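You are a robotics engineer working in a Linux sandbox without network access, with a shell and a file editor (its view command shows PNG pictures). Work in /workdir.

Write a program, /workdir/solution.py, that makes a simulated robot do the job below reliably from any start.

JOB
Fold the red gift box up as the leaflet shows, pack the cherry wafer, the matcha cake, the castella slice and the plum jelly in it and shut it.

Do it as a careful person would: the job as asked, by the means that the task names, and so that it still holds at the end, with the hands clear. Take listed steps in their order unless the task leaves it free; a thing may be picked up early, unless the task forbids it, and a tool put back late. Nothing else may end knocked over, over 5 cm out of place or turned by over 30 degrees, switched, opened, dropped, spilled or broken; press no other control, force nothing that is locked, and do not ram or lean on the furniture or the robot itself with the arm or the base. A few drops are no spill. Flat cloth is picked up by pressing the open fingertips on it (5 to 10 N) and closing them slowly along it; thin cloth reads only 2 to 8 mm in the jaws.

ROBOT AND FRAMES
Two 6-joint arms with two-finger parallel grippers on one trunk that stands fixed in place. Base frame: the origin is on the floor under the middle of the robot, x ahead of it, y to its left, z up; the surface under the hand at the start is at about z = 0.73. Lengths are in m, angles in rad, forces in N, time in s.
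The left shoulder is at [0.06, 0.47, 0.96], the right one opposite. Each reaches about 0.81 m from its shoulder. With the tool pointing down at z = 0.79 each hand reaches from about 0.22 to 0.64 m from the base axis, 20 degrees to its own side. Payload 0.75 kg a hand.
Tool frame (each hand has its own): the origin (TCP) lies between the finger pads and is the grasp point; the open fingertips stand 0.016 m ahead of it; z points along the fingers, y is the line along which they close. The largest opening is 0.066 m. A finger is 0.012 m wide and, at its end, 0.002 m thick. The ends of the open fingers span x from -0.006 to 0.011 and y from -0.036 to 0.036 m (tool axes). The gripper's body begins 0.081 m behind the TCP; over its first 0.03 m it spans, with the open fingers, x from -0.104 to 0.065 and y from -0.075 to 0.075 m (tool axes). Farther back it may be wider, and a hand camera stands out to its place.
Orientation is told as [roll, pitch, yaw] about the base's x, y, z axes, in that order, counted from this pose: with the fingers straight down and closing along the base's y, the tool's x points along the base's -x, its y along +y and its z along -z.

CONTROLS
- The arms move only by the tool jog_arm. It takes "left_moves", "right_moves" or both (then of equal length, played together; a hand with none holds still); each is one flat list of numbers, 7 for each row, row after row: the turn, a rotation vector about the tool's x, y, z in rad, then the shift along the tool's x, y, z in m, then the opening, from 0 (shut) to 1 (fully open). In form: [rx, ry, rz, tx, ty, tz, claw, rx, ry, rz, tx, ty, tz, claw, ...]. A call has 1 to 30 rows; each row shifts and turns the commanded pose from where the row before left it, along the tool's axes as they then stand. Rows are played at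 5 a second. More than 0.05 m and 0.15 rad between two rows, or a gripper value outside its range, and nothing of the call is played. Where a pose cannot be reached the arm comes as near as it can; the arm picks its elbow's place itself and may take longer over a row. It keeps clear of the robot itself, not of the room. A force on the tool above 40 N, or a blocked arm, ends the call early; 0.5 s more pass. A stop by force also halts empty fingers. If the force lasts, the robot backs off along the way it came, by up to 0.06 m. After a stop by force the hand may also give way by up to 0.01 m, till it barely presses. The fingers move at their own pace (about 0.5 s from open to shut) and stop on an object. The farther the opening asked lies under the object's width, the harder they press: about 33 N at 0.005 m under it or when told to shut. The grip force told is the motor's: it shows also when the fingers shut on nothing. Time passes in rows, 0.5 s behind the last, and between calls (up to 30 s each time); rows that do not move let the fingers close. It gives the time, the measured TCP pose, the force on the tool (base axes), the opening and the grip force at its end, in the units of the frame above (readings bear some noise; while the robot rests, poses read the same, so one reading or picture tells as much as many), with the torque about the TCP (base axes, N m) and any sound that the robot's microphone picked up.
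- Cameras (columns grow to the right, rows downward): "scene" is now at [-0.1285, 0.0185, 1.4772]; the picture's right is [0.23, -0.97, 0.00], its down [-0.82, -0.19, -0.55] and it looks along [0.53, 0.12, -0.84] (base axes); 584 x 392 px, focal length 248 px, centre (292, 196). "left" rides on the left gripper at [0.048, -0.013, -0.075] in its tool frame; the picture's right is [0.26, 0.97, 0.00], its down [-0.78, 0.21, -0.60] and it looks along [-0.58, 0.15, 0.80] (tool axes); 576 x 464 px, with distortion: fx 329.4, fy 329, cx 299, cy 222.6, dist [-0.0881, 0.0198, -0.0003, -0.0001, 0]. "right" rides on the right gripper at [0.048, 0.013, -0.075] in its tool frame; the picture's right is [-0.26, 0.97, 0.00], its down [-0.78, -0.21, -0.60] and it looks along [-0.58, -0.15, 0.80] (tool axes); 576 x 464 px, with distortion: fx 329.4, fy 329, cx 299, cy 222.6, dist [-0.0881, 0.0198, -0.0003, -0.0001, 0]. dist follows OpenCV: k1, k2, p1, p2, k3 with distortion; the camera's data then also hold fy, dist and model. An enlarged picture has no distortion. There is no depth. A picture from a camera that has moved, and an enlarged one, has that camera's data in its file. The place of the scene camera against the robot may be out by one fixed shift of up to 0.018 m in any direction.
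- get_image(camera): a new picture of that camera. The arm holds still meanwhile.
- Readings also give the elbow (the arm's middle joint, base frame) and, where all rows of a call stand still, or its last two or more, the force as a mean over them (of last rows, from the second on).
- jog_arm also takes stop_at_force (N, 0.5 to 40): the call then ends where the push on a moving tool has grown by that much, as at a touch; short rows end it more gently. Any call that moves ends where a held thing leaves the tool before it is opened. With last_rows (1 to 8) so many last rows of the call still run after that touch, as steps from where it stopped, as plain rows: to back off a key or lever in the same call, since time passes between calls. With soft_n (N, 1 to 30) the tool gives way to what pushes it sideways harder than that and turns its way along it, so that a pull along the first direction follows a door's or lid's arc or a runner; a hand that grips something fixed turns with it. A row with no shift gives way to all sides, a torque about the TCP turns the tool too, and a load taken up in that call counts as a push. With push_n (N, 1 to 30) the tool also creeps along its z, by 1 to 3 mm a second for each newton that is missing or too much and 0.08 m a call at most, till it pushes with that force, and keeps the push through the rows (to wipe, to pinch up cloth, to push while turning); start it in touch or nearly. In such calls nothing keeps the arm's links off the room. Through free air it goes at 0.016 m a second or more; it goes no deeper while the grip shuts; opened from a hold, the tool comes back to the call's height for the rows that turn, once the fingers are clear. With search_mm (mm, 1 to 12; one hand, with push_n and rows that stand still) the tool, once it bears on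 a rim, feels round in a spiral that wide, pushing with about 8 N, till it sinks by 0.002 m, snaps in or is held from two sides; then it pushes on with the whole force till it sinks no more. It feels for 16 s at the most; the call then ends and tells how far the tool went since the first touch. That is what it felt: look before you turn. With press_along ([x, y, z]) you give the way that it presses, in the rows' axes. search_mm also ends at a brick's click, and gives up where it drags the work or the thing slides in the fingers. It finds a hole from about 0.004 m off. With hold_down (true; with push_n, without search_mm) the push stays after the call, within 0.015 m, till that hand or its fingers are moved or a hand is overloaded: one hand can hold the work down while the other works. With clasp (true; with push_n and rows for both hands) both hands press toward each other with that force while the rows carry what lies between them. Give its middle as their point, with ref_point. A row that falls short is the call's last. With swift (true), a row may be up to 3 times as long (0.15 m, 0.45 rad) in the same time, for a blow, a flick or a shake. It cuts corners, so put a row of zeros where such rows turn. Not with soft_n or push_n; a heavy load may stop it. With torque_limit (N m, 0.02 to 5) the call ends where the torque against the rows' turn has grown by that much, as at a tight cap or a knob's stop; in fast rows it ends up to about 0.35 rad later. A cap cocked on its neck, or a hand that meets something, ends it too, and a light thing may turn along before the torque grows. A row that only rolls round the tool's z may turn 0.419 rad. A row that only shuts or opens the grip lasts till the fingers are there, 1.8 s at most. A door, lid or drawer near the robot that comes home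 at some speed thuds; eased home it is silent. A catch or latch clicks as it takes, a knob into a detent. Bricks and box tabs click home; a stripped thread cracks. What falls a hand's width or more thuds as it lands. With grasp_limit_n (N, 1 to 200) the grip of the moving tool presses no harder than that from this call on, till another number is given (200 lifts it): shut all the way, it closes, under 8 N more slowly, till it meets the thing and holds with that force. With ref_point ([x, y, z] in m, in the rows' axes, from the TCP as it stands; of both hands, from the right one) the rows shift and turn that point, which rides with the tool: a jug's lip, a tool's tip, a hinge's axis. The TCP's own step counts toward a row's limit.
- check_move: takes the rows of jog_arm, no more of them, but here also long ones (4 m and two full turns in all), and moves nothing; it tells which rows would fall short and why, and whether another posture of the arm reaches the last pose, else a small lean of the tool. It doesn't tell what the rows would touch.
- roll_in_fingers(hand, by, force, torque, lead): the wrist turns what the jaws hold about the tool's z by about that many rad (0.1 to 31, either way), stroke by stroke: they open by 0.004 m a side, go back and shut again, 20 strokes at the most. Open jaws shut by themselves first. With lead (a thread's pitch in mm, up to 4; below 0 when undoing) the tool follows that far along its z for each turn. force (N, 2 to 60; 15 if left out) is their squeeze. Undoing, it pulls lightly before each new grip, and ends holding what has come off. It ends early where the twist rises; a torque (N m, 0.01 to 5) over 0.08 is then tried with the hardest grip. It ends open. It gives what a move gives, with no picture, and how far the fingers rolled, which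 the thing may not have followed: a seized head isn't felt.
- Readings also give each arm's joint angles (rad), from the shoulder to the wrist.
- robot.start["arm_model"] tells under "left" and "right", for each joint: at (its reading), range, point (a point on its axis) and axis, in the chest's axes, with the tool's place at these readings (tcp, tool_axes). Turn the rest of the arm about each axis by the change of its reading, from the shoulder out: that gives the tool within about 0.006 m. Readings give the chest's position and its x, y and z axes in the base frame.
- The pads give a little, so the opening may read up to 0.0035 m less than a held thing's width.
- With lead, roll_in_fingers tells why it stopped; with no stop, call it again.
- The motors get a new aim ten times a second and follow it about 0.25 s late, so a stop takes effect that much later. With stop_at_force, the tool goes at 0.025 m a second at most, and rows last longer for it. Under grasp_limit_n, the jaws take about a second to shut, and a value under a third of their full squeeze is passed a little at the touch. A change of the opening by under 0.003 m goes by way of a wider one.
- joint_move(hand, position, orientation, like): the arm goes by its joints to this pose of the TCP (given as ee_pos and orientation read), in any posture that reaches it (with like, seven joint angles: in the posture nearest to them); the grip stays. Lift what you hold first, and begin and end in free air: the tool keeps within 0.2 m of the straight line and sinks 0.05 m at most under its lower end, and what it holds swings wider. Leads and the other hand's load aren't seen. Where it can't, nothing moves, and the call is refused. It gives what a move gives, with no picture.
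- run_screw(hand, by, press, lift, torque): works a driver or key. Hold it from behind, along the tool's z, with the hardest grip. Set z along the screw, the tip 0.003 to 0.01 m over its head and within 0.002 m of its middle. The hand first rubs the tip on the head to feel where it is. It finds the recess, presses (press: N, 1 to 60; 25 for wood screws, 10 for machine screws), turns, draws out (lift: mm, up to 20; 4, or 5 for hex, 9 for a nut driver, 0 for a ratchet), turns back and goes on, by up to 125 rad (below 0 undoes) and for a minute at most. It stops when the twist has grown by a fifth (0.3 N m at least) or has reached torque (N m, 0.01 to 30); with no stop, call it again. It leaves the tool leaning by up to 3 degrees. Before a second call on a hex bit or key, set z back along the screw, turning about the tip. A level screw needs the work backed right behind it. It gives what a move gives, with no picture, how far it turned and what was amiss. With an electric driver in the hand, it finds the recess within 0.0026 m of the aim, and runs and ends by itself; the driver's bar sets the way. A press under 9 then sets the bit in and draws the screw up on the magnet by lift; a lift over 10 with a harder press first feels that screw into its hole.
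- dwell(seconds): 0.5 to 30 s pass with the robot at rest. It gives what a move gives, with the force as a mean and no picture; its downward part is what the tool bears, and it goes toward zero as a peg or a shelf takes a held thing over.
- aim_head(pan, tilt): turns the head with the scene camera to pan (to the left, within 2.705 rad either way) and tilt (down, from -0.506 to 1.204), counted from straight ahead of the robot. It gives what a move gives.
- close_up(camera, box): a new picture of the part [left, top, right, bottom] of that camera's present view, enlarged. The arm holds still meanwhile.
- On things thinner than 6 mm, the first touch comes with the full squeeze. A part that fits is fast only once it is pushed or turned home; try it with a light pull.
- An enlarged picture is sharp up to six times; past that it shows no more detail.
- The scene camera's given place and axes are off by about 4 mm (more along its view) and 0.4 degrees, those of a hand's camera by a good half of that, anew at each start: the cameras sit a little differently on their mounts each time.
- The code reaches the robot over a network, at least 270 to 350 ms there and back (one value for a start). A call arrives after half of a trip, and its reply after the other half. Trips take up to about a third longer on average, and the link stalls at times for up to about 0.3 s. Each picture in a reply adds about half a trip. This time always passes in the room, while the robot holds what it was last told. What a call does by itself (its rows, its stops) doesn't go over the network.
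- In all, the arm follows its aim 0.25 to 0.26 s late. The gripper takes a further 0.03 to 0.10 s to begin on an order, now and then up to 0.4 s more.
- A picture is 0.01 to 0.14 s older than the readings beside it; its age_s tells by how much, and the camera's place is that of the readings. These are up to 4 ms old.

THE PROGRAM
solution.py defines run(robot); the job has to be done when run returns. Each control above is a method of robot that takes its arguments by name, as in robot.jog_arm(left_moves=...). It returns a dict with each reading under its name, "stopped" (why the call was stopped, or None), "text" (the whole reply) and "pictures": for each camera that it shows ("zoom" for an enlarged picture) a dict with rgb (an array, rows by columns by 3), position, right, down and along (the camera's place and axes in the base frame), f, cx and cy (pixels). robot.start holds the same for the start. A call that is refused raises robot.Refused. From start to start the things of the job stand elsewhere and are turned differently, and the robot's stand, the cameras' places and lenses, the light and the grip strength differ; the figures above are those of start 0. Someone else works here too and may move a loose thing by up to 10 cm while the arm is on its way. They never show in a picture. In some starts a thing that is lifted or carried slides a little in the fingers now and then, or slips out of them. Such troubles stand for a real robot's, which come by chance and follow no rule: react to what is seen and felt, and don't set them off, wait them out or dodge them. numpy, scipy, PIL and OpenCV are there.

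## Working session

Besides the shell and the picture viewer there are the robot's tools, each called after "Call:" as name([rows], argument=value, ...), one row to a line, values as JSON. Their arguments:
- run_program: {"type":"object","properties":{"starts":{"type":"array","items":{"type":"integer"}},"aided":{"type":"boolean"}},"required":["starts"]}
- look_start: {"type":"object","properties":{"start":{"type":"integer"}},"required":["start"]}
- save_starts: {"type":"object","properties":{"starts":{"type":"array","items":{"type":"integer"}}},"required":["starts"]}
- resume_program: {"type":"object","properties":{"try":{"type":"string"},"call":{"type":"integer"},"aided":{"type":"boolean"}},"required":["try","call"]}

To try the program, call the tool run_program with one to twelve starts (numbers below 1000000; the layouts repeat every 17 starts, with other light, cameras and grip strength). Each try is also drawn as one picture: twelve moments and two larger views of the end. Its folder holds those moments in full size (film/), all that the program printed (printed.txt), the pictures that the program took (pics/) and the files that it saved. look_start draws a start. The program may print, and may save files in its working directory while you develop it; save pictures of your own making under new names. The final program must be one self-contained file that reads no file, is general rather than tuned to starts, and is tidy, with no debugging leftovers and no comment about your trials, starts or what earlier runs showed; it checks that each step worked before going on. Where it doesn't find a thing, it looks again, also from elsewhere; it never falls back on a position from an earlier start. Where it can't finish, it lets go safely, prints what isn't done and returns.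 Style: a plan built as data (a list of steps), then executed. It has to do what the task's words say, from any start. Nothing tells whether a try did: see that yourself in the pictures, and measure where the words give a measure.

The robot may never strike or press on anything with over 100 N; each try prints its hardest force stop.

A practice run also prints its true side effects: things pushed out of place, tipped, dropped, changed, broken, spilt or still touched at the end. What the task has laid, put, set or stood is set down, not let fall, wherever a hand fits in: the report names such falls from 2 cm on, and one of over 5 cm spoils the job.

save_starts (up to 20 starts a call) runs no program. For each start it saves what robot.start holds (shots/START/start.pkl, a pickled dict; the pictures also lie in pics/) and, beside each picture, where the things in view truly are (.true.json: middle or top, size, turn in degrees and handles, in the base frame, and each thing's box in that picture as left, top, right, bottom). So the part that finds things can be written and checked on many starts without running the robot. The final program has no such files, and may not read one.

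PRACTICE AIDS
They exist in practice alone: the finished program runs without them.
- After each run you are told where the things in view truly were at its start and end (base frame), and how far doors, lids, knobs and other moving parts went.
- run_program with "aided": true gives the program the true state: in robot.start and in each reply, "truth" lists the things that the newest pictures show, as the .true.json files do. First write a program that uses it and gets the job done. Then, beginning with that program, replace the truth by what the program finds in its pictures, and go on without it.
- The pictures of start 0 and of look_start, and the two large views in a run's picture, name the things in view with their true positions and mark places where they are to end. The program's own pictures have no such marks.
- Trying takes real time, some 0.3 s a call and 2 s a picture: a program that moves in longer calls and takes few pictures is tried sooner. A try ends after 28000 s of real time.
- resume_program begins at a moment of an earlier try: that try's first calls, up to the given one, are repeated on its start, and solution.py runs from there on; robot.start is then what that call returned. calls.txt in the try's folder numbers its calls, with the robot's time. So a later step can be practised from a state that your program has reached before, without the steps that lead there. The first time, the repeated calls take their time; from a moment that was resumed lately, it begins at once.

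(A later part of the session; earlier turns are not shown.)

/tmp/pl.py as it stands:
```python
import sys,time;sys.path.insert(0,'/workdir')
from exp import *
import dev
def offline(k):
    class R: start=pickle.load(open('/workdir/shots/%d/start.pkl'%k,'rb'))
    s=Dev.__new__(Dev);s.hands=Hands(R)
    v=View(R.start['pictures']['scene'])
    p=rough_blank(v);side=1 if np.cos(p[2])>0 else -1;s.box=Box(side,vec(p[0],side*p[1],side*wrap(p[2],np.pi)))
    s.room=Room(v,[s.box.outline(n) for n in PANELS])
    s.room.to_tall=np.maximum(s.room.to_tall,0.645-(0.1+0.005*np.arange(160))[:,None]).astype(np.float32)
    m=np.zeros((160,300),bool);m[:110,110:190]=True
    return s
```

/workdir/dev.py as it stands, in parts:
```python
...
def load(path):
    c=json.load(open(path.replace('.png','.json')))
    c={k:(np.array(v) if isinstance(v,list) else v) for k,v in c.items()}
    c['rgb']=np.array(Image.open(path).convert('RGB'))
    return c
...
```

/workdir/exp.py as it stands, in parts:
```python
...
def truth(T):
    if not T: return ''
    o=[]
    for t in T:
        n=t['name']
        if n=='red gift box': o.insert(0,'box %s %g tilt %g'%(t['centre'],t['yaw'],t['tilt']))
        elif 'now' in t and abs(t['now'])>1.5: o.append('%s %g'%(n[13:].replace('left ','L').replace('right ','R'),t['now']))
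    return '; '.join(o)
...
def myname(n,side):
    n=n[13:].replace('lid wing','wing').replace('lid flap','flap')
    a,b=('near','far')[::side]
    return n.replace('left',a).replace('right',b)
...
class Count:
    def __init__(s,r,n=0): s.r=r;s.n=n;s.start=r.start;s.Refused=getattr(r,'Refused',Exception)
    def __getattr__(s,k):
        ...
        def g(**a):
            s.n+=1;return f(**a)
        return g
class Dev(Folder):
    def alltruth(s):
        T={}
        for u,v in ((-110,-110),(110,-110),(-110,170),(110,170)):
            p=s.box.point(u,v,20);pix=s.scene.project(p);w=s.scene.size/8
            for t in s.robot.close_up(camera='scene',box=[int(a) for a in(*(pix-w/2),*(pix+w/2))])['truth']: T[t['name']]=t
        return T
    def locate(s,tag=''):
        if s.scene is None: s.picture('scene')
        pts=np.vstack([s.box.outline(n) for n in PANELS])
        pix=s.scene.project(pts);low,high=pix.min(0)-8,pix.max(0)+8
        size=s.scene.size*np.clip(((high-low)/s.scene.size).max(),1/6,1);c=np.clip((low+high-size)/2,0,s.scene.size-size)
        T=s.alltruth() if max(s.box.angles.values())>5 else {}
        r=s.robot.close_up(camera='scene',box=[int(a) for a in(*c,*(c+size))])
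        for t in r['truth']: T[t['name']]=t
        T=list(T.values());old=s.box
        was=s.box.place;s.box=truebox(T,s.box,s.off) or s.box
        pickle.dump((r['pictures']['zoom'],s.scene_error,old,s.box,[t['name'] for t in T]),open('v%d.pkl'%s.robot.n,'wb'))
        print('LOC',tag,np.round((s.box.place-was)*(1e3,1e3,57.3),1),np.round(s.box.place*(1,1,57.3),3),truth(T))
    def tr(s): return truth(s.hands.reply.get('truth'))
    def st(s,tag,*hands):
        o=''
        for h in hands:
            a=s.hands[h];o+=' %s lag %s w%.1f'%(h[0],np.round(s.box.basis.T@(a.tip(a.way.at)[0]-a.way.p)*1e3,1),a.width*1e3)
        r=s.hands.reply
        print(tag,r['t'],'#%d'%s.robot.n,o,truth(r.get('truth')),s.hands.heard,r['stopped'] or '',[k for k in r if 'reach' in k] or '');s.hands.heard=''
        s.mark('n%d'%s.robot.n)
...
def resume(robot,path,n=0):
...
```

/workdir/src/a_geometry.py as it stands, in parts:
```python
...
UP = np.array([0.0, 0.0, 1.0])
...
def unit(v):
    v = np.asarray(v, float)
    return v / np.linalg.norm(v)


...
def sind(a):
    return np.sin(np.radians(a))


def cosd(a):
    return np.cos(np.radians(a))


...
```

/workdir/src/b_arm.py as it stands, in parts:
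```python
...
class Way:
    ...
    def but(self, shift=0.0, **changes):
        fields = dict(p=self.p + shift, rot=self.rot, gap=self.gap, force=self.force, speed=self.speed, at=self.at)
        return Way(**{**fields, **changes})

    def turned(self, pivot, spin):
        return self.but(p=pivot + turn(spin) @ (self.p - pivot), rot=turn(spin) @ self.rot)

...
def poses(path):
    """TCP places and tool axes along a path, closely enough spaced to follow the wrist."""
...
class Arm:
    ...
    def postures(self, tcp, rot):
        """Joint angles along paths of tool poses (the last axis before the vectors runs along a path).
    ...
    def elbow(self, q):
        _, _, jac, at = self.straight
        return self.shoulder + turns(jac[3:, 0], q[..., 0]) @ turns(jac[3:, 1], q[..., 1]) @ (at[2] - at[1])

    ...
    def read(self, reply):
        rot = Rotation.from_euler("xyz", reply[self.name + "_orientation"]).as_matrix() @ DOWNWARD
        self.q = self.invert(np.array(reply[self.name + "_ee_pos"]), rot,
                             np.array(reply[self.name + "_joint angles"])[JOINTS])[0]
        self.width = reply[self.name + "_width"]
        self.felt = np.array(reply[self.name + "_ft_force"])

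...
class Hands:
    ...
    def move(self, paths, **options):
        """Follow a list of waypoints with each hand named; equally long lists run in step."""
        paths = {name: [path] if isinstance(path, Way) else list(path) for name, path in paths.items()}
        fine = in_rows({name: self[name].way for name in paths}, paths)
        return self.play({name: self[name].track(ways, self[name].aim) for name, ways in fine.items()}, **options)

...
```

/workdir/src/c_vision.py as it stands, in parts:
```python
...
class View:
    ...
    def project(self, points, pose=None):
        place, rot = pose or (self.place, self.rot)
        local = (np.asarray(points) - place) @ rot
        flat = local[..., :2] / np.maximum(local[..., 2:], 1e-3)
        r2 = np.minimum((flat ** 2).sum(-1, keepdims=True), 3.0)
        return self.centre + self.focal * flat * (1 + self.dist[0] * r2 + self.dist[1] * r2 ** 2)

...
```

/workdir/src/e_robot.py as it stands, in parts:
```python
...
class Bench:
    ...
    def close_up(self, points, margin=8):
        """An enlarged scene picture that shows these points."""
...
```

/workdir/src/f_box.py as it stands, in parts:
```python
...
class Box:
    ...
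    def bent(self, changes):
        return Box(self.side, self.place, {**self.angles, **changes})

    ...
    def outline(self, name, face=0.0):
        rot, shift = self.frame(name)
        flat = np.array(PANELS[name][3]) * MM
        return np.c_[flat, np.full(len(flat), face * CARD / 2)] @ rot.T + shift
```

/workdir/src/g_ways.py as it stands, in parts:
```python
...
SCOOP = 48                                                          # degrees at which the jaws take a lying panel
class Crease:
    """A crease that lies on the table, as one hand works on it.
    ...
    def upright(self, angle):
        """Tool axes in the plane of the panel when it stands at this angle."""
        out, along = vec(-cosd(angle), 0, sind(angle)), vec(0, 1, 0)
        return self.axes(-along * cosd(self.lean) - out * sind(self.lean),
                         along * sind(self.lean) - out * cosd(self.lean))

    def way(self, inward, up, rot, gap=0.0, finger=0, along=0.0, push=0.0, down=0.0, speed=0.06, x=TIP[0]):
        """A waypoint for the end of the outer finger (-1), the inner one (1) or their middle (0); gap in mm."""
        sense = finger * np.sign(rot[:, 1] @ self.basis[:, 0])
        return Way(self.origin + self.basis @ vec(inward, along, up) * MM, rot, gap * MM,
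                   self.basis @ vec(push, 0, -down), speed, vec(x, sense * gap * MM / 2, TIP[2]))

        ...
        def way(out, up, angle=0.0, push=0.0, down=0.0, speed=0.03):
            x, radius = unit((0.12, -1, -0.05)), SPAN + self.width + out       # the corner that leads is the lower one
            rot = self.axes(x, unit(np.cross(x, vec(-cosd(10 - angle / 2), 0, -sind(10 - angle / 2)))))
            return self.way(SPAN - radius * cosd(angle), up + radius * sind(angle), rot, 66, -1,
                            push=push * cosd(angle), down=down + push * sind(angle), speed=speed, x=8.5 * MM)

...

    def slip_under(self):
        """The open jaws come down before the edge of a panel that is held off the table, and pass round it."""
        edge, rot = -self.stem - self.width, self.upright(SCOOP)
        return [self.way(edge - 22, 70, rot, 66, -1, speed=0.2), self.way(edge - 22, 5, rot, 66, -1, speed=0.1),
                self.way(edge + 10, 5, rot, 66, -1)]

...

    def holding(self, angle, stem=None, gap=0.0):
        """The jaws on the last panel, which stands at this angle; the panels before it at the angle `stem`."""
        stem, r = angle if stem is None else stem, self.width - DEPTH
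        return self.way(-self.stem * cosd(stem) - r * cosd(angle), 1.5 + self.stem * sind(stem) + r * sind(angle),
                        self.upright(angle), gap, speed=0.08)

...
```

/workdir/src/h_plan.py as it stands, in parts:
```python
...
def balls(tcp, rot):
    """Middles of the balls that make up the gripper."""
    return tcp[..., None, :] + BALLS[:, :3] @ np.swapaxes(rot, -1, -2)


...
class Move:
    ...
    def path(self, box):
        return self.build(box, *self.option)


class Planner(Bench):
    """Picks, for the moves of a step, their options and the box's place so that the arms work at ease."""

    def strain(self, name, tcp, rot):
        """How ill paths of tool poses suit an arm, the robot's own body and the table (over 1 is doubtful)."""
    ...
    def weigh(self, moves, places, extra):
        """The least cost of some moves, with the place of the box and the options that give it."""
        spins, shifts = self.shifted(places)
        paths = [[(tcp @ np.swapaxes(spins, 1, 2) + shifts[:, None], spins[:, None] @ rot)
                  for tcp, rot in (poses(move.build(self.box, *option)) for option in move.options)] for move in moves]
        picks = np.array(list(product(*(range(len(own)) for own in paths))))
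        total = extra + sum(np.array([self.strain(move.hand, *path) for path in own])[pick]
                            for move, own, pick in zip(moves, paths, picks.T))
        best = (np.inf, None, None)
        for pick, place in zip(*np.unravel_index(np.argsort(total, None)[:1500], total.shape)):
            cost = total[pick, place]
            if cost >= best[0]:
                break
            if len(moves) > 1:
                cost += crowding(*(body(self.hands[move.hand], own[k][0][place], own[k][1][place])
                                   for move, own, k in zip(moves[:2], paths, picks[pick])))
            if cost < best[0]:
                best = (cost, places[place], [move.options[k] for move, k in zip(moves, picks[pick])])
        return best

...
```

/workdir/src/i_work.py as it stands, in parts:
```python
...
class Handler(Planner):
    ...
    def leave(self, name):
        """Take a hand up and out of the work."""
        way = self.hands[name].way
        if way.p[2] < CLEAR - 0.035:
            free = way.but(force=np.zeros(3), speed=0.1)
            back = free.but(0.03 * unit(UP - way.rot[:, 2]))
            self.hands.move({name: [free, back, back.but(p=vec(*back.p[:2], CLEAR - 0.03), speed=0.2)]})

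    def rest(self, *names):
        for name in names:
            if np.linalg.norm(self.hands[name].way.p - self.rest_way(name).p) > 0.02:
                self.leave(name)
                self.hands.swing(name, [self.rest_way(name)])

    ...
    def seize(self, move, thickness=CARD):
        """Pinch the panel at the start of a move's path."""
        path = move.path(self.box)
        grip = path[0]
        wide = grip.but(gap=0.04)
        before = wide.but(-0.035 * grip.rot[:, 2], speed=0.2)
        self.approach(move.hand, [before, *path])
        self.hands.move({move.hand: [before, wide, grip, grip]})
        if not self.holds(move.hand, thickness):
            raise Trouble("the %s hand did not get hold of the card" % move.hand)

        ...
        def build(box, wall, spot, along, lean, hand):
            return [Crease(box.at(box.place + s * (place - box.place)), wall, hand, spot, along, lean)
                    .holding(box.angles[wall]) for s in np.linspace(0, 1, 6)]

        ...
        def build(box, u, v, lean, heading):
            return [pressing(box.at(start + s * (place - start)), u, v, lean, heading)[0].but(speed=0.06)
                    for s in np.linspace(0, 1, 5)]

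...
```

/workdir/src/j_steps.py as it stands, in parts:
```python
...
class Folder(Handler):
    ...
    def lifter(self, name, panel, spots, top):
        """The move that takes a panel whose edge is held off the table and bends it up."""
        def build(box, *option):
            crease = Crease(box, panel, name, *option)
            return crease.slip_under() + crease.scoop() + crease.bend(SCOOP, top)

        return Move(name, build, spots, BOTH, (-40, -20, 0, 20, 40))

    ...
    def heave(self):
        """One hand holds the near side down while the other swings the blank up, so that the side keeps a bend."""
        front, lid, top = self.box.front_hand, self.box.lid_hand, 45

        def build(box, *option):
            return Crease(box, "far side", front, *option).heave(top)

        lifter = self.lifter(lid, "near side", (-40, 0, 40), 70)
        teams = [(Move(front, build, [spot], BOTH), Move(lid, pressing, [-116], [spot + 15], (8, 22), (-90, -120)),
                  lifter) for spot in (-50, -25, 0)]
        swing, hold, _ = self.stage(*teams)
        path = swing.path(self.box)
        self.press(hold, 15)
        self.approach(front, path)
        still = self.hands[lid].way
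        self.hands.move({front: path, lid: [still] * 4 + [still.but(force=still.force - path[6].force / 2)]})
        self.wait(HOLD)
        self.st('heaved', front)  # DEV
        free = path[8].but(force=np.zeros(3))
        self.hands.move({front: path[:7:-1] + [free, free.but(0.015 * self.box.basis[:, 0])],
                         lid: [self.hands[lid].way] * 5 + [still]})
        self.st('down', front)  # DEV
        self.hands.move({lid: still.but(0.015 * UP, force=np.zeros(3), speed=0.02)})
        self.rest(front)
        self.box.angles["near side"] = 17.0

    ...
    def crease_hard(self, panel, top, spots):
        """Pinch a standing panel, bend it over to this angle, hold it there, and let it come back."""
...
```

```bash
cd /workdir; ls pics | head -50; ls runs | tail -8; ls runs/049_start6 runs/049_start6/film; cat runs/049_start6/printed.txt | cut -c1-200 | tail -30; cat shots/6/pics/000_scene.true.json | head -c 5000
```

```text
all0.png
all1.png
leaf.png
rect.png
s.png
042_start6
043_start6
044_start6
045_start6
046_start6
047_start6
048_start6
049_start6
runs/049_start6:
calls.txt
film
film.png
n43.pkl
n53.pkl
n63.pkl
n64.pkl
n74.pkl
pics
printed.txt
solution.py
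v37.pkl
v48.pkl
v58.pkl
v74.pkl

runs/049_start6/film:
00_66s.png
01_73s.png
02_82s.png
03_95s.png
04_101s.png
05_113s.png
06_120s.png
07_135s.png
08_145s.png
09_168s.png
10_183s.png
11_202s.png
dragged 94.8 #43  l lag [-3.  -8.4  1.3] w29.9 r lag [-6.2 -6.2 -0.5] w30.3 box [0.402, -0.048, 0.732] -17 tilt 0   
LOC  [ 29.7 -27.5  13.2] [  0.41   -0.047 -16.761] box [0.404, -0.048, 0.732] -17 tilt 0
  place 2.9 -> 0.4 [  0.38   -0.02  -30.002]
  drag 0.0 [(0, -100, 8, 60), (0, 220, 22, -60)]
dragged 125.1 #53  l lag [-1.1  1.1  1. ] w30.5 r lag [-7.4 -1.6 -1.2] w29.1 box [0.394, -0.028, 0.732] -25 tilt 0   
LOC  [20.3 -7.4  5.7] [  0.4    -0.027 -24.292] box [0.395, -0.028, 0.732] -24 tilt 0
  staged 0.9 [(-50, 1), (-116, -35, 22, -90), (40, 1, -40)]
heaved 163.7 #63  r lag [-3.2  0.4  4.4] w66.0 box [0.372, -0.019, 0.796] -24 tilt 45; Lside 44; Rside 9.4; back wall 14.3   
down 168.2 #64  r lag [-1.2 -0.9 -2.4] w65.6 box [0.395, -0.028, 0.747] -24 tilt 10; Lside 9.8; back wall 1.9   
LOC  [-3.7  3.2 -0.3] [  0.397  -0.024 -24.627] box [0.391, -0.025, 0.732] -25 tilt 0
== 182.7 #74  box [0.391, -0.025, 0.732] -25 tilt 0   
  staged 0.3 [(40, 1, -40), (60, -10, 36, 30)]
FAULT stopped in row 9 (left hand): the force on the tool passed its limit at 40 N (the readings are from after the stop); the commanded pose is now the measured one
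Traceback (most recent call last):
  File "solution.py", line 7, in run
    f();s.rest(L,F);s.locate();s.st('==')
    ~^^
  File "/workdir/src/j_steps.py", line 110, in fold_near_side
    self.hands.move({lifter.hand: crease.slip_under() + crease.scoop()})
    ~~~~~~~~~~~~~~~^^^^^^^^^^^^^^^^^^^^^^^^^^^^^^^^^^^^^^^^^^^^^^^^^^^^^
  File "/workdir/src/b_arm.py", line 293, in move
    return self.play({name: self[name].track(ways, self[name].aim) for name, ways in fine.items()}, **options)
           ~~~~~~~~~^^^^^^^^^^^^^^^^^^^^^^^^^^^^^^^^^^^^^^^^^^^^^^^^^^^^^^^^^^^^^^^^^^^^^^^^^^^^^^^^^^^^^^^^^^
  File "/workdir/src/b_arm.py", line 308, in play
    raise Trouble("a move ended early (%s)" % fault)
a_geometry.Trouble: a move ended early (stopped in row 9 (left hand): the force on the tool passed its limit at 40 N (the readings are from after the stop); the commanded pose is now the measured one)
{"time_s": 0.0, "things": [{"name": "red gift box", "centre": [0.454, -0.016, 0.731], "size": [0.183, 0.163, 0.003], "yaw": 5.0, "tilt": 0, "foot_top_z": [0.73, 0.733], "box": [256, 160, 315, 212]}, {"name": "cherry wafer", "centre": [0.376, 0.439, 0.743], "size": [0.052, 0.052, 0.019], "yaw": -66.0, "tilt": 0, "foot_top_z": [0.734, 0.753], "box": [120, 200, 143, 222]}, {"name": "red gift box inside", "top": [0.454, -0.014, 0.733], "size": [0.156, 0.126], "yaw": 5.0}, {"name": "matcha cake", "centre": [0.369, -0.412, 0.743], "size": [0.04, 0.06, 0.019], "yaw": 13.0, "tilt": 0, "foot_top_z": [0.734, 0.753], "box": [403, 188, 428, 205]}, {"name": "castella slice", "centre": [0.469, 0.476, 0.743], "size": [0.038, 0.062, 0.019], "yaw": -71.0, "tilt": 0, "foot_top_z": [0.734, 0.753], "box": [119, 176, 135, 197]}, {"name": "plum jelly", "centre": [0.341, -0.316, 0.743], "size": [0.046, 0.046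, 0.019], "yaw": 22.0, "tilt": 0, "foot_top_z": [0.734, 0.753], "box": [375, 197, 398, 216]}, {"name": "red gift box left front ear", "centre": [0.349, -0.134, 0.731], "handles": [[0.361, -0.155, 0.731]], "moves": "turns", "axis": [-1.0, -0.09, 0.0], "pivot": [0.346, -0.105, 0.731], "now": -0.0, "shut_open": [90.0, 0.0], "box": [314, 202, 336, 217]}, {"name": "red gift box left side", "centre": [0.339, -0.027, 0.731], "moves": "turns", "axis": [-0.09, 1.0, 0.0], "pivot": [0.363, -0.024, 0.731], "now": 0.0, "shut_open": [90.0, 0.0], "box": [262, 204, 317, 225]}, {"name": "red gift box left lid wing", "centre": [0.329, 0.183, 0.731], "handles": [[0.315, 0.192, 0.731]], "moves": "turns", "axis": [-0.09, 1.0, 0.0], "pivot": [0.348, 0.182, 0.731], "now": 0.0, "shut_open": [90.0, 0.0], "box": [195, 212, 243, 230]}, {"name": "red gift box front wall", "centre": [0.464, -0.121, 0.731], "moves": "turns", "axis": [-1.0, -0.09, 0.0], "pivot": [0.462, -0.097, 0.731], "now": -0.0, "shut_open": [90.0, 0.0], "box": [304, 158, 331, 204]}, {"name": "red gift box lid", "centre": [0.434, 0.19, 0.731], "moves": "turns", "axis": [1.0, 0.09, 0.0], "pivot": [0.442, 0.113, 0.731], "now": 0.0, "shut_open": [90.0, 0.0], "box": [193, 169, 245, 220]}, {"name": "red gift box wall top", "centre": [0.466, -0.148, 0.731], "moves": "turns", "axis": [-1.0, -0.09, 0.0], "pivot": [0.466, -0.145, 0.731], "now": -0.0, "shut_open": [90.0, 0.0], "box": [318, 159, 332, 201]}, {"name": "red gift box inner wall", "centre": [0.469, -0.175, 0.731], "handles": [[0.47, -0.191, 0.731]], "moves": "turns", "axis": [-1.0, -0.09, 0.0], "pivot": [0.467, -0.151, 0.731], "now": 0.0, "shut_open": [90.0, 0.0], "box": [320, 158, 346, 201]}, {"name": "red gift box lid flap", "centre": [0.425, 0.285, 0.731], "handles": [[0.424, 0.297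, 0.731]], "moves": "turns", "axis": [1.0, 0.09, 0.0], "pivot": [0.427, 0.266, 0.731], "now": 0.0, "shut_open": [90.0, 0.0], "box": [179, 176, 195, 218]}, {"name": "red gift box left back ear", "centre": [0.329, 0.078, 0.731], "handles": [[0.337, 0.099, 0.731]], "moves": "turns", "axis": [1.0, 0.09, 0.0], "pivot": [0.331, 0.051, 0.731], "now": 0.0, "shut_open": [90.0, 0.0], "box": [244, 212, 264, 226]}, {"name": "red gift box back wall", "centre": [0.444, 0.09, 0.731], "moves": "turns", "axis": [1.0, 0.09, 0.0], "pivot": [0.446, 0.066, 0.731], "now": -0.0, "shut_open": [90.0, 0.0], "box": [241, 166, 261, 214]}]}
```

View /workdir/pics/leaf.png

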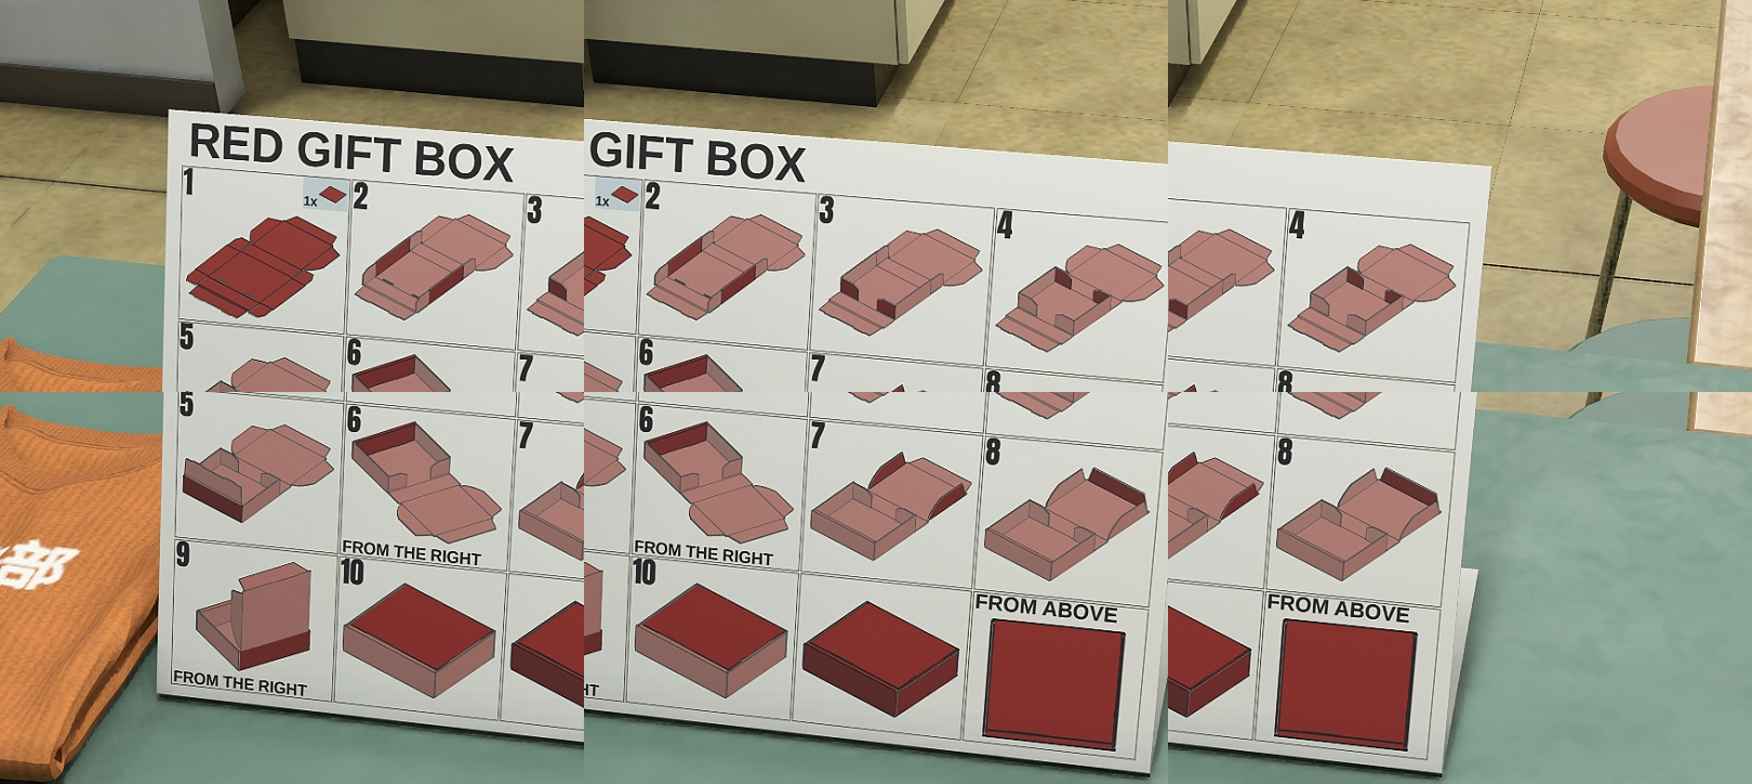

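View /workdir/runs/049_start6/film.png

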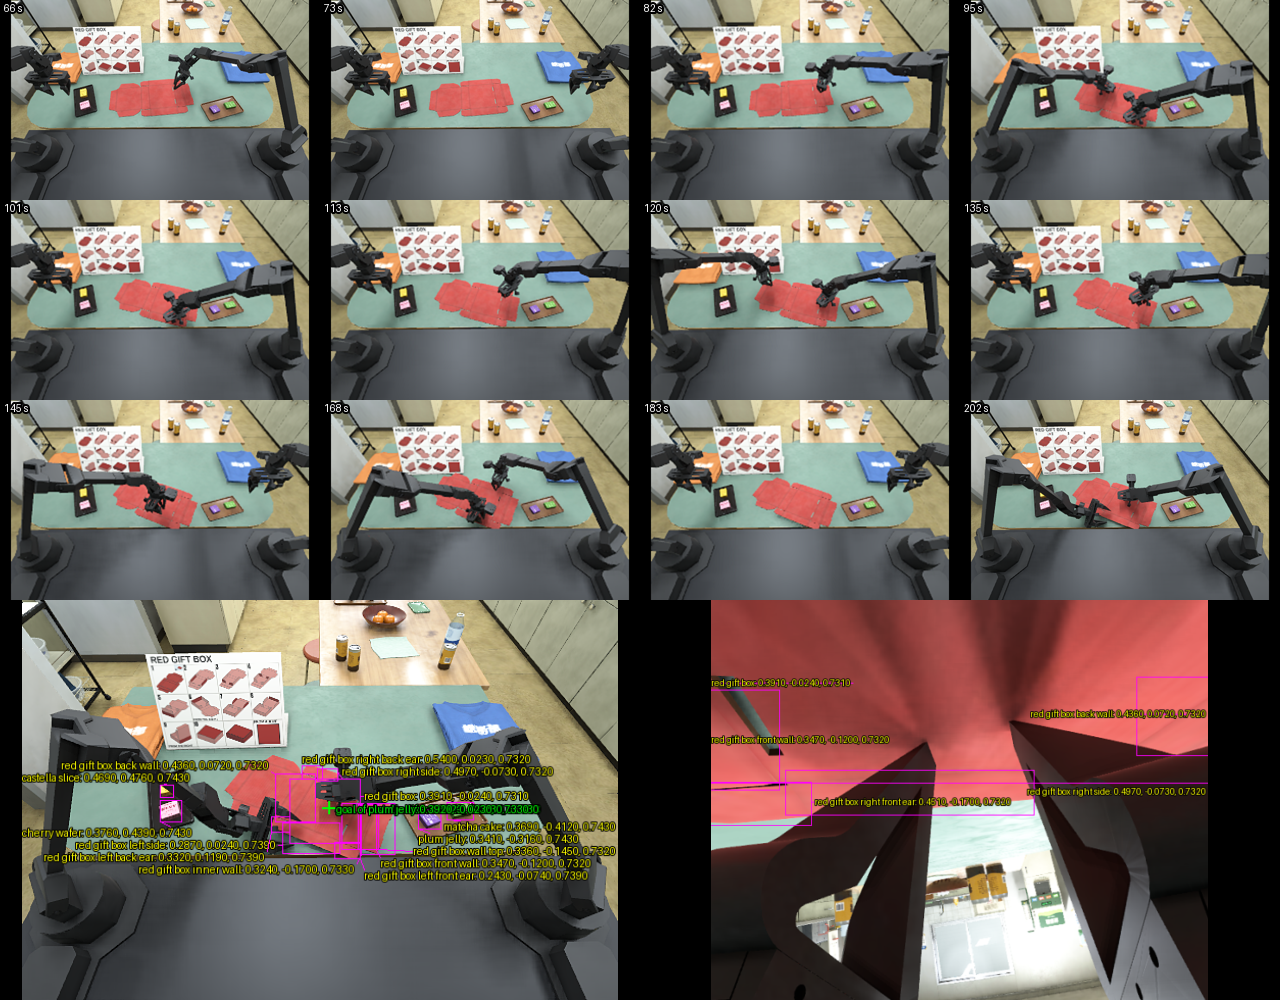

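```bash
cd /workdir; python3 - <<'E'
import re
p='src/g_ways.py';s=open(p).read()
a=s.index('    def slip_under');b=s.index('    def holding')
s=s[:a]+'''    def slip_under(self, angle=0.0, depth=10.0):
        """The open jaws come down before the edge of a panel that is off the table, and pass round it."""
        edge, rot = -self.stem - self.width * cosd(angle), self.upright(SCOOP)
        low = 4 + 6 * abs(rot[2, 0])            # the finger's lower corner just clears the table
        return [self.way(edge - 22, 70, rot, 66, -1, speed=0.2), self.way(edge - 22, low, rot, 66, -1, speed=0.1),
                self.way(edge + depth, low, rot, 66, -1)]

    def scoop(self):
        """With the outer finger under its edge, the jaws shut on a flat panel and so bend it up."""
        edge, rot = -self.stem - self.width, self.upright(SCOOP)
        return [self.slip_under()[-1], self.way(edge + 10, 7, rot, 16, -1),
                self.holding(25, 0).but(rot=rot, speed=0.02), self.holding(SCOOP, 20).but(speed=0.03)]

    def lift(self, angle):
        """The outer finger carries the edge of a bent panel up along its arc, and the jaws shut on it."""
        return [self.way(11 * cosd(SCOOP) - self.width * cosd(a), self.width * sind(a) - 11 * sind(SCOOP),
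                         self.upright(SCOOP), gap, -1, speed=0.04)
                for a, gap in zip(np.linspace(angle + 5, SCOOP - 3, 4), (66, 50, 34, 18))
                ] + [self.holding(SCOOP).but(speed=0.03)]

'''+s[b:]
open(p,'w').write(s)
p='src/j_steps.py';s=open(p).read()
s=s.replace("self.hands.move({lifter.hand: crease.slip_under() + crease.scoop()})","set_at = self.box.angles['near side']\n        self.hands.move({lifter.hand: crease.slip_under(set_at, 7) + crease.lift(set_at)})")
s=s.replace("self.box.front_hand, self.box.lid_hand, 45","self.box.front_hand, self.box.lid_hand, 52")
s=s.replace('self.box.angles["near side"] = 17.0','self.box.angles["near side"] = 21.0')
open(p,'w').write(s)
p='exp.py';s=open(p).read()
print(s[s.index('    def alltruth'):s.index('    def locate')])
E
python3 - <<'E'
import sys;sys.path.insert(0,'/workdir')
from exp import *
d=pickle.load(open('/workdir/runs/049_start6/v74.pkl','rb'));print(d[4],d[3].angles)
E
cat > solution.py <<'E'
import sys;sys.path.insert(0,'/workdir')
from exp import *
def run(robot):
    s=resume(robot,'049',74);H=s.hands;F,L='right','left';robot=s.robot
    s.locate()
    for f in (s.fold_near_side,s.fold_far_side):
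        f();s.rest(L,F);s.locate();s.st('==')
    for n in ('far side','near side'):
        s.crease_hard(n,158,(-40,0,40));s.rest(L,F);s.locate();s.st('==')
E
```

```text
    def alltruth(s):
        T={}
        for u,v in ((-110,-110),(110,-110),(-110,170),(110,170)):
            p=s.box.point(u,v,20);pix=s.scene.project(p);w=s.scene.size/8
            for t in s.robot.close_up(camera='scene',box=[int(a) for a in(*(pix-w/2),*(pix+w/2))])['truth']: T[t['name']]=t
        return T

['red gift box', 'cherry wafer', 'red gift box inside', 'matcha cake', 'castella slice', 'plum jelly', 'brown sweets tray', 'black sweets tray', 'red gift box left lid wing', 'red gift box inner wall', 'red gift box lid flap', 'red gift box wall top', 'red gift box right front ear', 'red gift box left back ear', 'red gift box front wall', 'red gift box lid'] {'floor': 0.0, 'front wall': 0.8, 'wall top': 0.4, 'inner wall': -0.0, 'back wall': 0.0, 'lid': 0.0, 'flap': 0.5, 'near side': 17.0, 'near front ear': 0.0, 'near back ear': 0.2, 'near wing': 1.4, 'far side': 0.0, 'far front ear': 0.1, 'far back ear': 0.0, 'far wing': 0.0}
```

```bash
cd /workdir; python3 - <<'E'
p='exp.py';s=open(p).read()
a=s.index('    def alltruth');b=s.index('    def locate')
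s=s[:a]+'''    def alltruth(s,T):
        for n in PANELS:
            if n=='floor' or n in [myname(k,s.box.side) for k in T]: continue
            pix=s.scene.project(s.box.outline(n).mean(0));w=s.scene.size/20
            for t in s.robot.close_up(camera='scene',box=[int(a) for a in(*(pix-w/2),*(pix+w/2))])['truth']: T[t['name']]=t
        return T
'''+s[b:]
s=s.replace('''        T=s.alltruth() if max(s.box.angles.values())>5 else {}
        r=s.robot.close_up(camera='scene',box=[int(a) for a in(*c,*(c+size))])
        for t in r['truth']: T[t['name']]=t
''','''        r=s.robot.close_up(camera='scene',box=[int(a) for a in(*c,*(c+size))])
        T={t['name']:t for t in r['truth']}
        if max(s.box.angles.values())>5: s.alltruth(T)
''')
open(p,'w').write(s)
E
```

```text
(no output)
```

Call:
resume_program(try="049_start6", call=74, aided=true)

```text
start 6: the program crashed; ended at 241 s after 29 calls; force stops 0; side effects: none; picture: runs/050_start6/film.png
truly, at the start (base frame, m): red gift box middle [0.454, -0.016, 0.731], turned 5.0 degrees; cherry wafer middle [0.376, 0.439, 0.743], turned -66.0 degrees; red gift box inside top [0.454, -0.014, 0.733], turned 5.0 degrees; matcha cake middle [0.369, -0.412, 0.743], turned 13.0 degrees; castella slice middle [0.469, 0.476, 0.743], turned -71.0 degrees; plum jelly middle [0.341, -0.316, 0.743], turned 22.0 degrees; red gift box left front ear middle [0.349, -0.134, 0.731], turned to -0.0 degrees (shut 90.0, open 0.0); red gift box left side middle [0.339, -0.027, 0.731], turned to 0.0 degrees (shut 90.0, open 0.0); red gift box left lid wing middle [0.329, 0.183, 0.731], turned to 0.0 degrees (shut 90.0, open 0.0); red gift box front wall middle [0.464, -0.121, 0.731], turned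 to -0.0 degrees (shut 90.0, open 0.0); red gift box lid middle [0.434, 0.19, 0.731], turned to 0.0 degrees (shut 90.0, open 0.0); red gift box wall top middle [0.466, -0.148, 0.731], turned to -0.0 degrees (shut 90.0, open 0.0); red gift box inner wall middle [0.469, -0.175, 0.731], turned to 0.0 degrees (shut 90.0, open 0.0); red gift box lid flap middle [0.425, 0.285, 0.731], turned to 0.0 degrees (shut 90.0, open 0.0); red gift box left back ear middle [0.329, 0.078, 0.731], turned to 0.0 degrees (shut 90.0, open 0.0); red gift box back wall middle [0.444, 0.09, 0.731], turned to -0.0 degrees (shut 90.0, open 0.0)
truly, at the end (base frame, m): red gift box middle [0.392, -0.027, 0.731], turned -27.0 degrees; cherry wafer middle [0.376, 0.439, 0.743], turned -66.0 degrees; matcha cake middle [0.369, -0.412, 0.743], turned 13.0 degrees; castella slice middle [0.469, 0.476, 0.743], turned -71.0 degrees; plum jelly middle [0.341, -0.316, 0.743], turned 22.0 degrees; red gift box back wall middle [0.439, 0.068, 0.732], turned to 0.0 degrees (shut 90.0, open 0.0); red gift box front wall middle [0.345, -0.122, 0.732], turned to 0.5 degrees (shut 90.0, open 0.0); red gift box left lid wing middle [0.391, 0.207, 0.732], turned to 1.4 degrees (shut 90.0, open 0.0); red gift box wall top middle [0.332, -0.146, 0.732], turned to 0.4 degrees (shut 90.0, open 0.0); red gift box inner wall middle [0.32, -0.17, 0.732], turned to -0.0 degrees (shut 90.0, open 0.0); red gift box lid middle [0.484, 0.157, 0.732], turned to -0.0 degrees (shut 90.0, open 0.0); red gift box right side middle [0.495, -0.079, 0.732], turned to 0.9 degrees (shut 90.0, open 0.0); brown sweets tray middle [0.355, -0.364, 0.737], turned 17.0 degrees; red gift box right back ear middle [0.542, 0.015, 0.732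], turned to 0.1 degrees (shut 90.0, open 0.0); red gift box right front ear middle [0.447, -0.175, 0.732], turned to 0.1 degrees (shut 90.0, open 0.0); red gift box right lid wing middle [0.58, 0.113, 0.732], turned to 0.4 degrees (shut 90.0, open 0.0)
truly, parts that move: red gift box left front ear turns from 90 (shut) to 0 (open) degrees: -0 at the start, -0 to 0.6 on the way, 0.6 at the end; red gift box left side turns from 90 (shut) to 0 (open) degrees: 0 at the start, -0.1 to 108.2 on the way, 58.7 at the end; red gift box left lid wing turns from 90 (shut) to 0 (open) degrees: 0 at the start, 0 to 1.4 on the way, 1.4 at the end; red gift box front wall turns from 90 (shut) to 0 (open) degrees: -0 at the start, -0 to 2 on the way, 0.5 at the end; red gift box lid turns from 90 (shut) to 0 (open) degrees: 0 at the start, 0 to 0.1 on the way, -0 at the end; red gift box wall top turns from 90 (shut) to 0 (open) degrees: -0 at the start, -0 to 0.4 on the way, 0.4 at the end; red gift box inner wall turns from 90 (shut) to 0 (open) degrees: 0 at the start, 0 to 0 on the way, -0 at the end; red gift box lid flap turns from 90 (shut) to 0 (open) degrees: 0 at the start, 0 to 0.6 on the way, 0.5 at the end
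LOC  [-2.2  1.6 -1.5] [  0.394  -0.023 -26.086] box [0.389, -0.023, 0.732] -26 tilt 0
  staged 0.2 [(40, 1, -40), (60, -10, 36, 30)]
scoop 205.7 #86  l lag [-2.6 -2.   3.6] w1.6 box [0.39, -0.023, 0.731] -26 tilt 0; Lside 46.5   
free 224.2 #93  l lag [ 1.3 -0.7 -1.3] w34.8 box [0.392, -0.027, 0.731] -27 tilt 0; Lside 58.7   
LOC  [ 2.7 -3.8 -0.3] [  0.397  -0.026 -26.364] box [0.392, -0.027, 0.731] -27 tilt 0
== 228.7 #101  box [0.392, -0.027, 0.731] -27 tilt 0   
  staged 0.6 [('near side', np.int64(50), -1, -30), (-55, -1, -40)]
FAULT row 2 (row 2: the arm would meet the robot's body; short by 0.004 m and 0.0 rad)
Traceback (most recent call last):
  File "solution.py", line 7, in run
    f();s.rest(L,F);s.locate();s.st('==')
    ~^^
  File "/workdir/src/j_steps.py", line 122, in fold_far_side
    crease = self.scoop_up("far side", tipper, lifter)
  File "/workdir/src/j_steps.py", line 33, in scoop_up
    self.seize(tipper)
    ~~~~~~~~~~^^^^^^^^
  File "/workdir/src/i_work.py", line 63, in seize
    self.hands.move({move.hand: [before, wide, grip, grip]})
    ~~~~~~~~~~~~~~~^^^^^^^^^^^^^^^^^^^^^^^^^^^^^^^^^^^^^^^^^
  File "/workdir/src/b_arm.py", line 293, in move
    return self.play({name: self[name].track(ways, self[name].aim) for name, ways in fine.items()}, **options)
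           ~~~~~~~~~^^^^^^^^^^^^^^^^^^^^^^^^^^^^^^^^^^^^^^^^^^^^^^^^^^^^^^^^^^^^^^^^^^^^^^^^^^^^^^^^^^^^^^^^^^
  File "/workdir/src/b_arm.py", line 308, in play
    raise Trouble("a move ended early (%s)" % fault)
a_geometry.Trouble: a move ended early (left hand out of reach, approached as far as the arm can)
```

```bash
cd /workdir; cat > /tmp/t.py <<'E'
import sys;sys.path.insert(0,'/tmp')
from pl import *
def load(path):
    s=offline(6);d=pickle.load(open('/workdir/runs/'+path,'rb'))
    for h in HANDS: vars(s.hands[h]).update(d[0][h])
    s.scene_error,s.box,s.off,s.room=d[1:];return s
if __name__=='__main__':
  s=load('050_start6/n101.pkl');print(s.box.angles['near side'])
  g=Crease(s.box,'near side','left',50,-1,-30).holding(s.box.angles['near side'])
  for back in (0.035,0.02,0):
    w=g.but(-back*g.rot[:,2]);tcp,rot=poses([w]);m=balls(tcp,rot)[0]
    print(back,np.round(np.maximum(m[:,0]-SLAB[0],m[:,2]-SLAB[1])-BALLS[:,3],3))
    print(np.round(m,3).T)
  print(s.hands['left'].postures(tcp,rot),s.hands['left'].elbow(s.hands['left'].postures(tcp,rot)[0][0]))
E
python3 /tmp/t.py; tail -3 runs/050_start6/calls.txt | cut -c1-600; grep -l "robot's body" runs/*/printed.txt
```

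```text
64.35
0.035 [ 0.098  0.074  0.051 -0.003  0.035  0.086  0.065  0.007  0.022  0.073]
[[ 0.29   0.276  0.259  0.198  0.243  0.287  0.267  0.218  0.218  0.185]
 [ 0.043  0.034  0.025  0.043  0.021 -0.001  0.076 -0.051  0.009 -0.008]
 [ 0.804  0.822  0.846  0.848  0.872  0.896  0.878  0.853  0.907  0.953]]
0.02 [0.107 0.082 0.06  0.006 0.043 0.095 0.073 0.015 0.01  0.062]
[[ 0.299  0.284  0.268  0.207  0.251  0.296  0.275  0.226  0.227  0.193]
 [ 0.048  0.038  0.029  0.047  0.025  0.003  0.08  -0.046  0.013 -0.004]
 [ 0.792  0.811  0.834  0.837  0.861  0.884  0.867  0.841  0.895  0.942]]
0 [0.118 0.093 0.071 0.017 0.054 0.106 0.084 0.026 0.02  0.046]
[[ 0.31   0.295  0.279  0.218  0.262  0.307  0.286  0.237  0.238  0.204]
 [ 0.053  0.044  0.035  0.053  0.031  0.009  0.085 -0.041  0.018  0.001]
 [ 0.777  0.795  0.818  0.821  0.845  0.869  0.851  0.825  0.879  0.926]]
(array([[[ 1.2886,  0.836 ,  1.4301, -0.7963,  1.1703, -0.1597]],

       [[ 1.2886,  0.836 ,  1.4301,  2.3453, -1.1005,  2.9818]]]), array([0.    , 1.6381])) [[0.1331 0.2178 1.117 ]]
101 232.1 s close_up
102 239.8 s jog_arm
103 241.1 s jog_arm
runs/015_start6/printed.txt
runs/016_start6/printed.txt
runs/025_start6/printed.txt
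runs/050_start6/printed.txt
```

View /workdir/runs/050_start6/film.png

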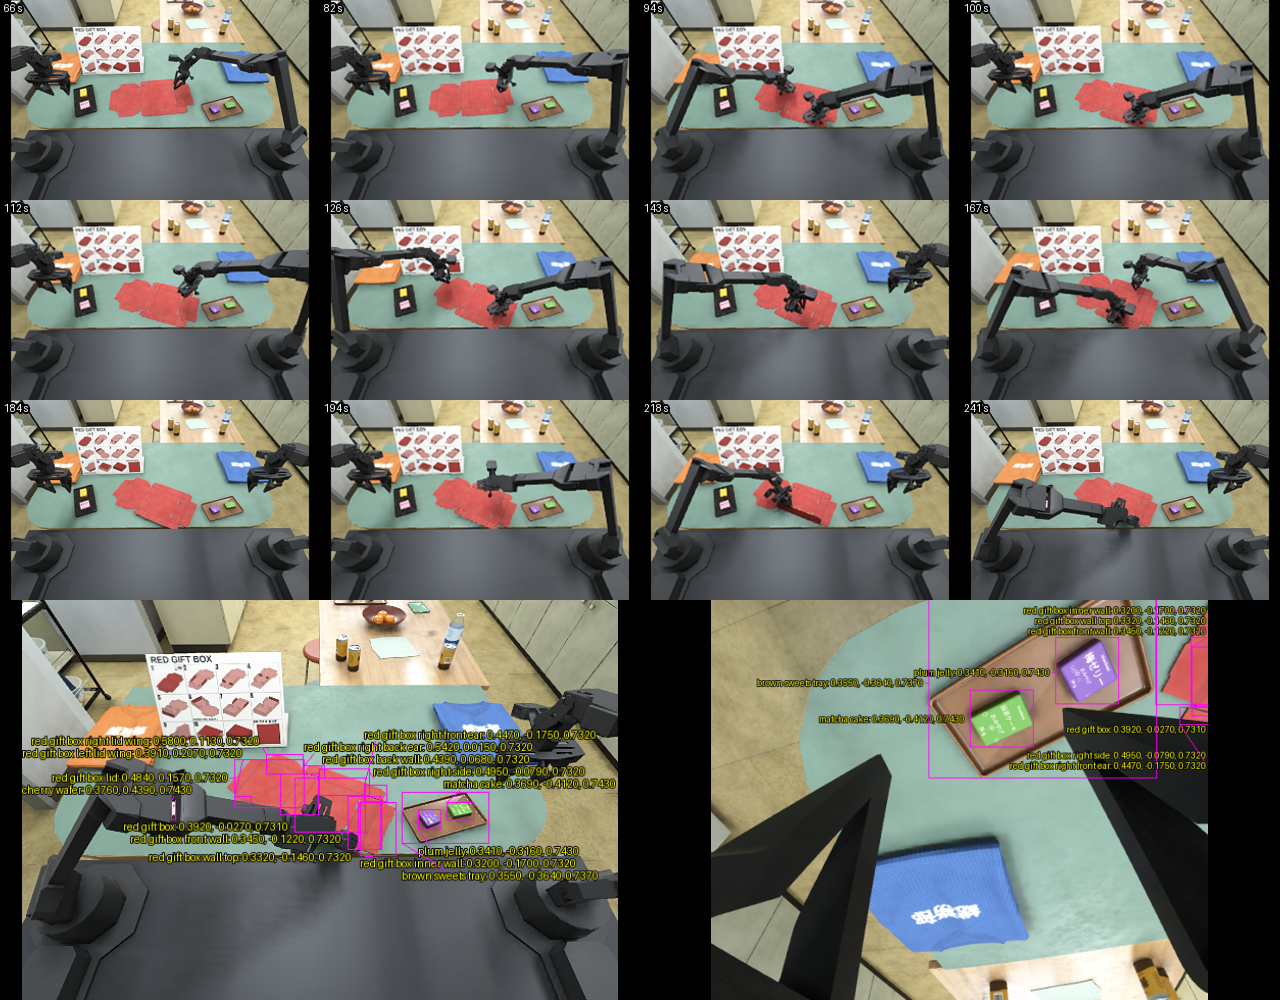

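```bash
cd /workdir; python3 - <<'E'
p='src/b_arm.py';s=open(p).read()
s=s.replace('''    def turned(self''','''    def backed(self):
        """The waypoint a little up and back from this one, by which the hand comes and goes."""
        return self.but(0.035 * unit(UP - self.rot[:, 2]), force=np.zeros(3), speed=0.15)

    def turned(self''')
open(p,'w').write(s)
p='src/h_plan.py';s=open(p).read()
s=s.replace("for tcp, rot in (poses(move.build(self.box, *option)) for option in move.options)] for move in moves]","for tcp, rot in move.trials(self.box)] for move in moves]")
s=s.replace('''        return self.build(box, *self.option)
''','''        return self.build(box, *self.option)

    def trials(self, box):
        """The tool poses of each option, with those of coming and going."""
        paths = (self.build(box, *option) for option in self.options)
        return [poses([path[0].backed(), *path, path[-1].backed()]) for path in paths]
''')
open(p,'w').write(s)
p='src/i_work.py';s=open(p).read()
s=s.replace("back = free.but(0.03 * unit(UP - way.rot[:, 2]))","back = way.backed()")
s=s.replace("before = wide.but(-0.035 * grip.rot[:, 2], speed=0.2)","before = wide.backed()")
open(p,'w').write(s)
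p='exp.py';s=open(p).read()
a=s.index('    def alltruth');b=s.index('    def locate')
s=s[:a]+s[b:]
s=s.replace('''        T={t['name']:t for t in r['truth']}
        if max(s.box.angles.values())>5: s.alltruth(T)
        T=list(T.values());old=s.box
''','''        T=r['truth'];old=s.box
        s.box=s.box.bent({myname(k,s.box.side):a for k,a in s.robot.seen.items()});s.robot.seen={}
''')
s=s.replace("s.r=r;s.n=n;","s.r=r;s.n=n;s.seen={};")
s=s.replace("            s.n+=1;return f(**a)","""            s.n+=1;r=f(**a)
            for t in r.get('truth') or []:
                if 'now' in t and t['name'].startswith('red gift box'): s.seen[t['name']]=t['now']
            return r""")
s=s.replace("np.round(s.box.place*(1,1,57.3),3),truth(T))","np.round(s.box.place*(1,1,57.3),3),{k:a for k,a in s.box.angles.items() if abs(a)>2.5})")
open(p,'w').write(s)
E
cat > solution.py <<'E'
import sys;sys.path.insert(0,'/workdir')
from exp import *
def run(robot):
    s=resume(robot,'050',101);H=s.hands;F,L='right','left';robot=s.robot
    s.box.angles['near side']=58.7
    for f in (s.fold_far_side,):
        f();s.rest(L,F);s.locate();s.st('==')
    for n in ('far side','near side'):
        s.crease_hard(n,158,(-40,0,40));s.rest(L,F);s.locate();s.st('==')
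E
```

```text
(no output)
```

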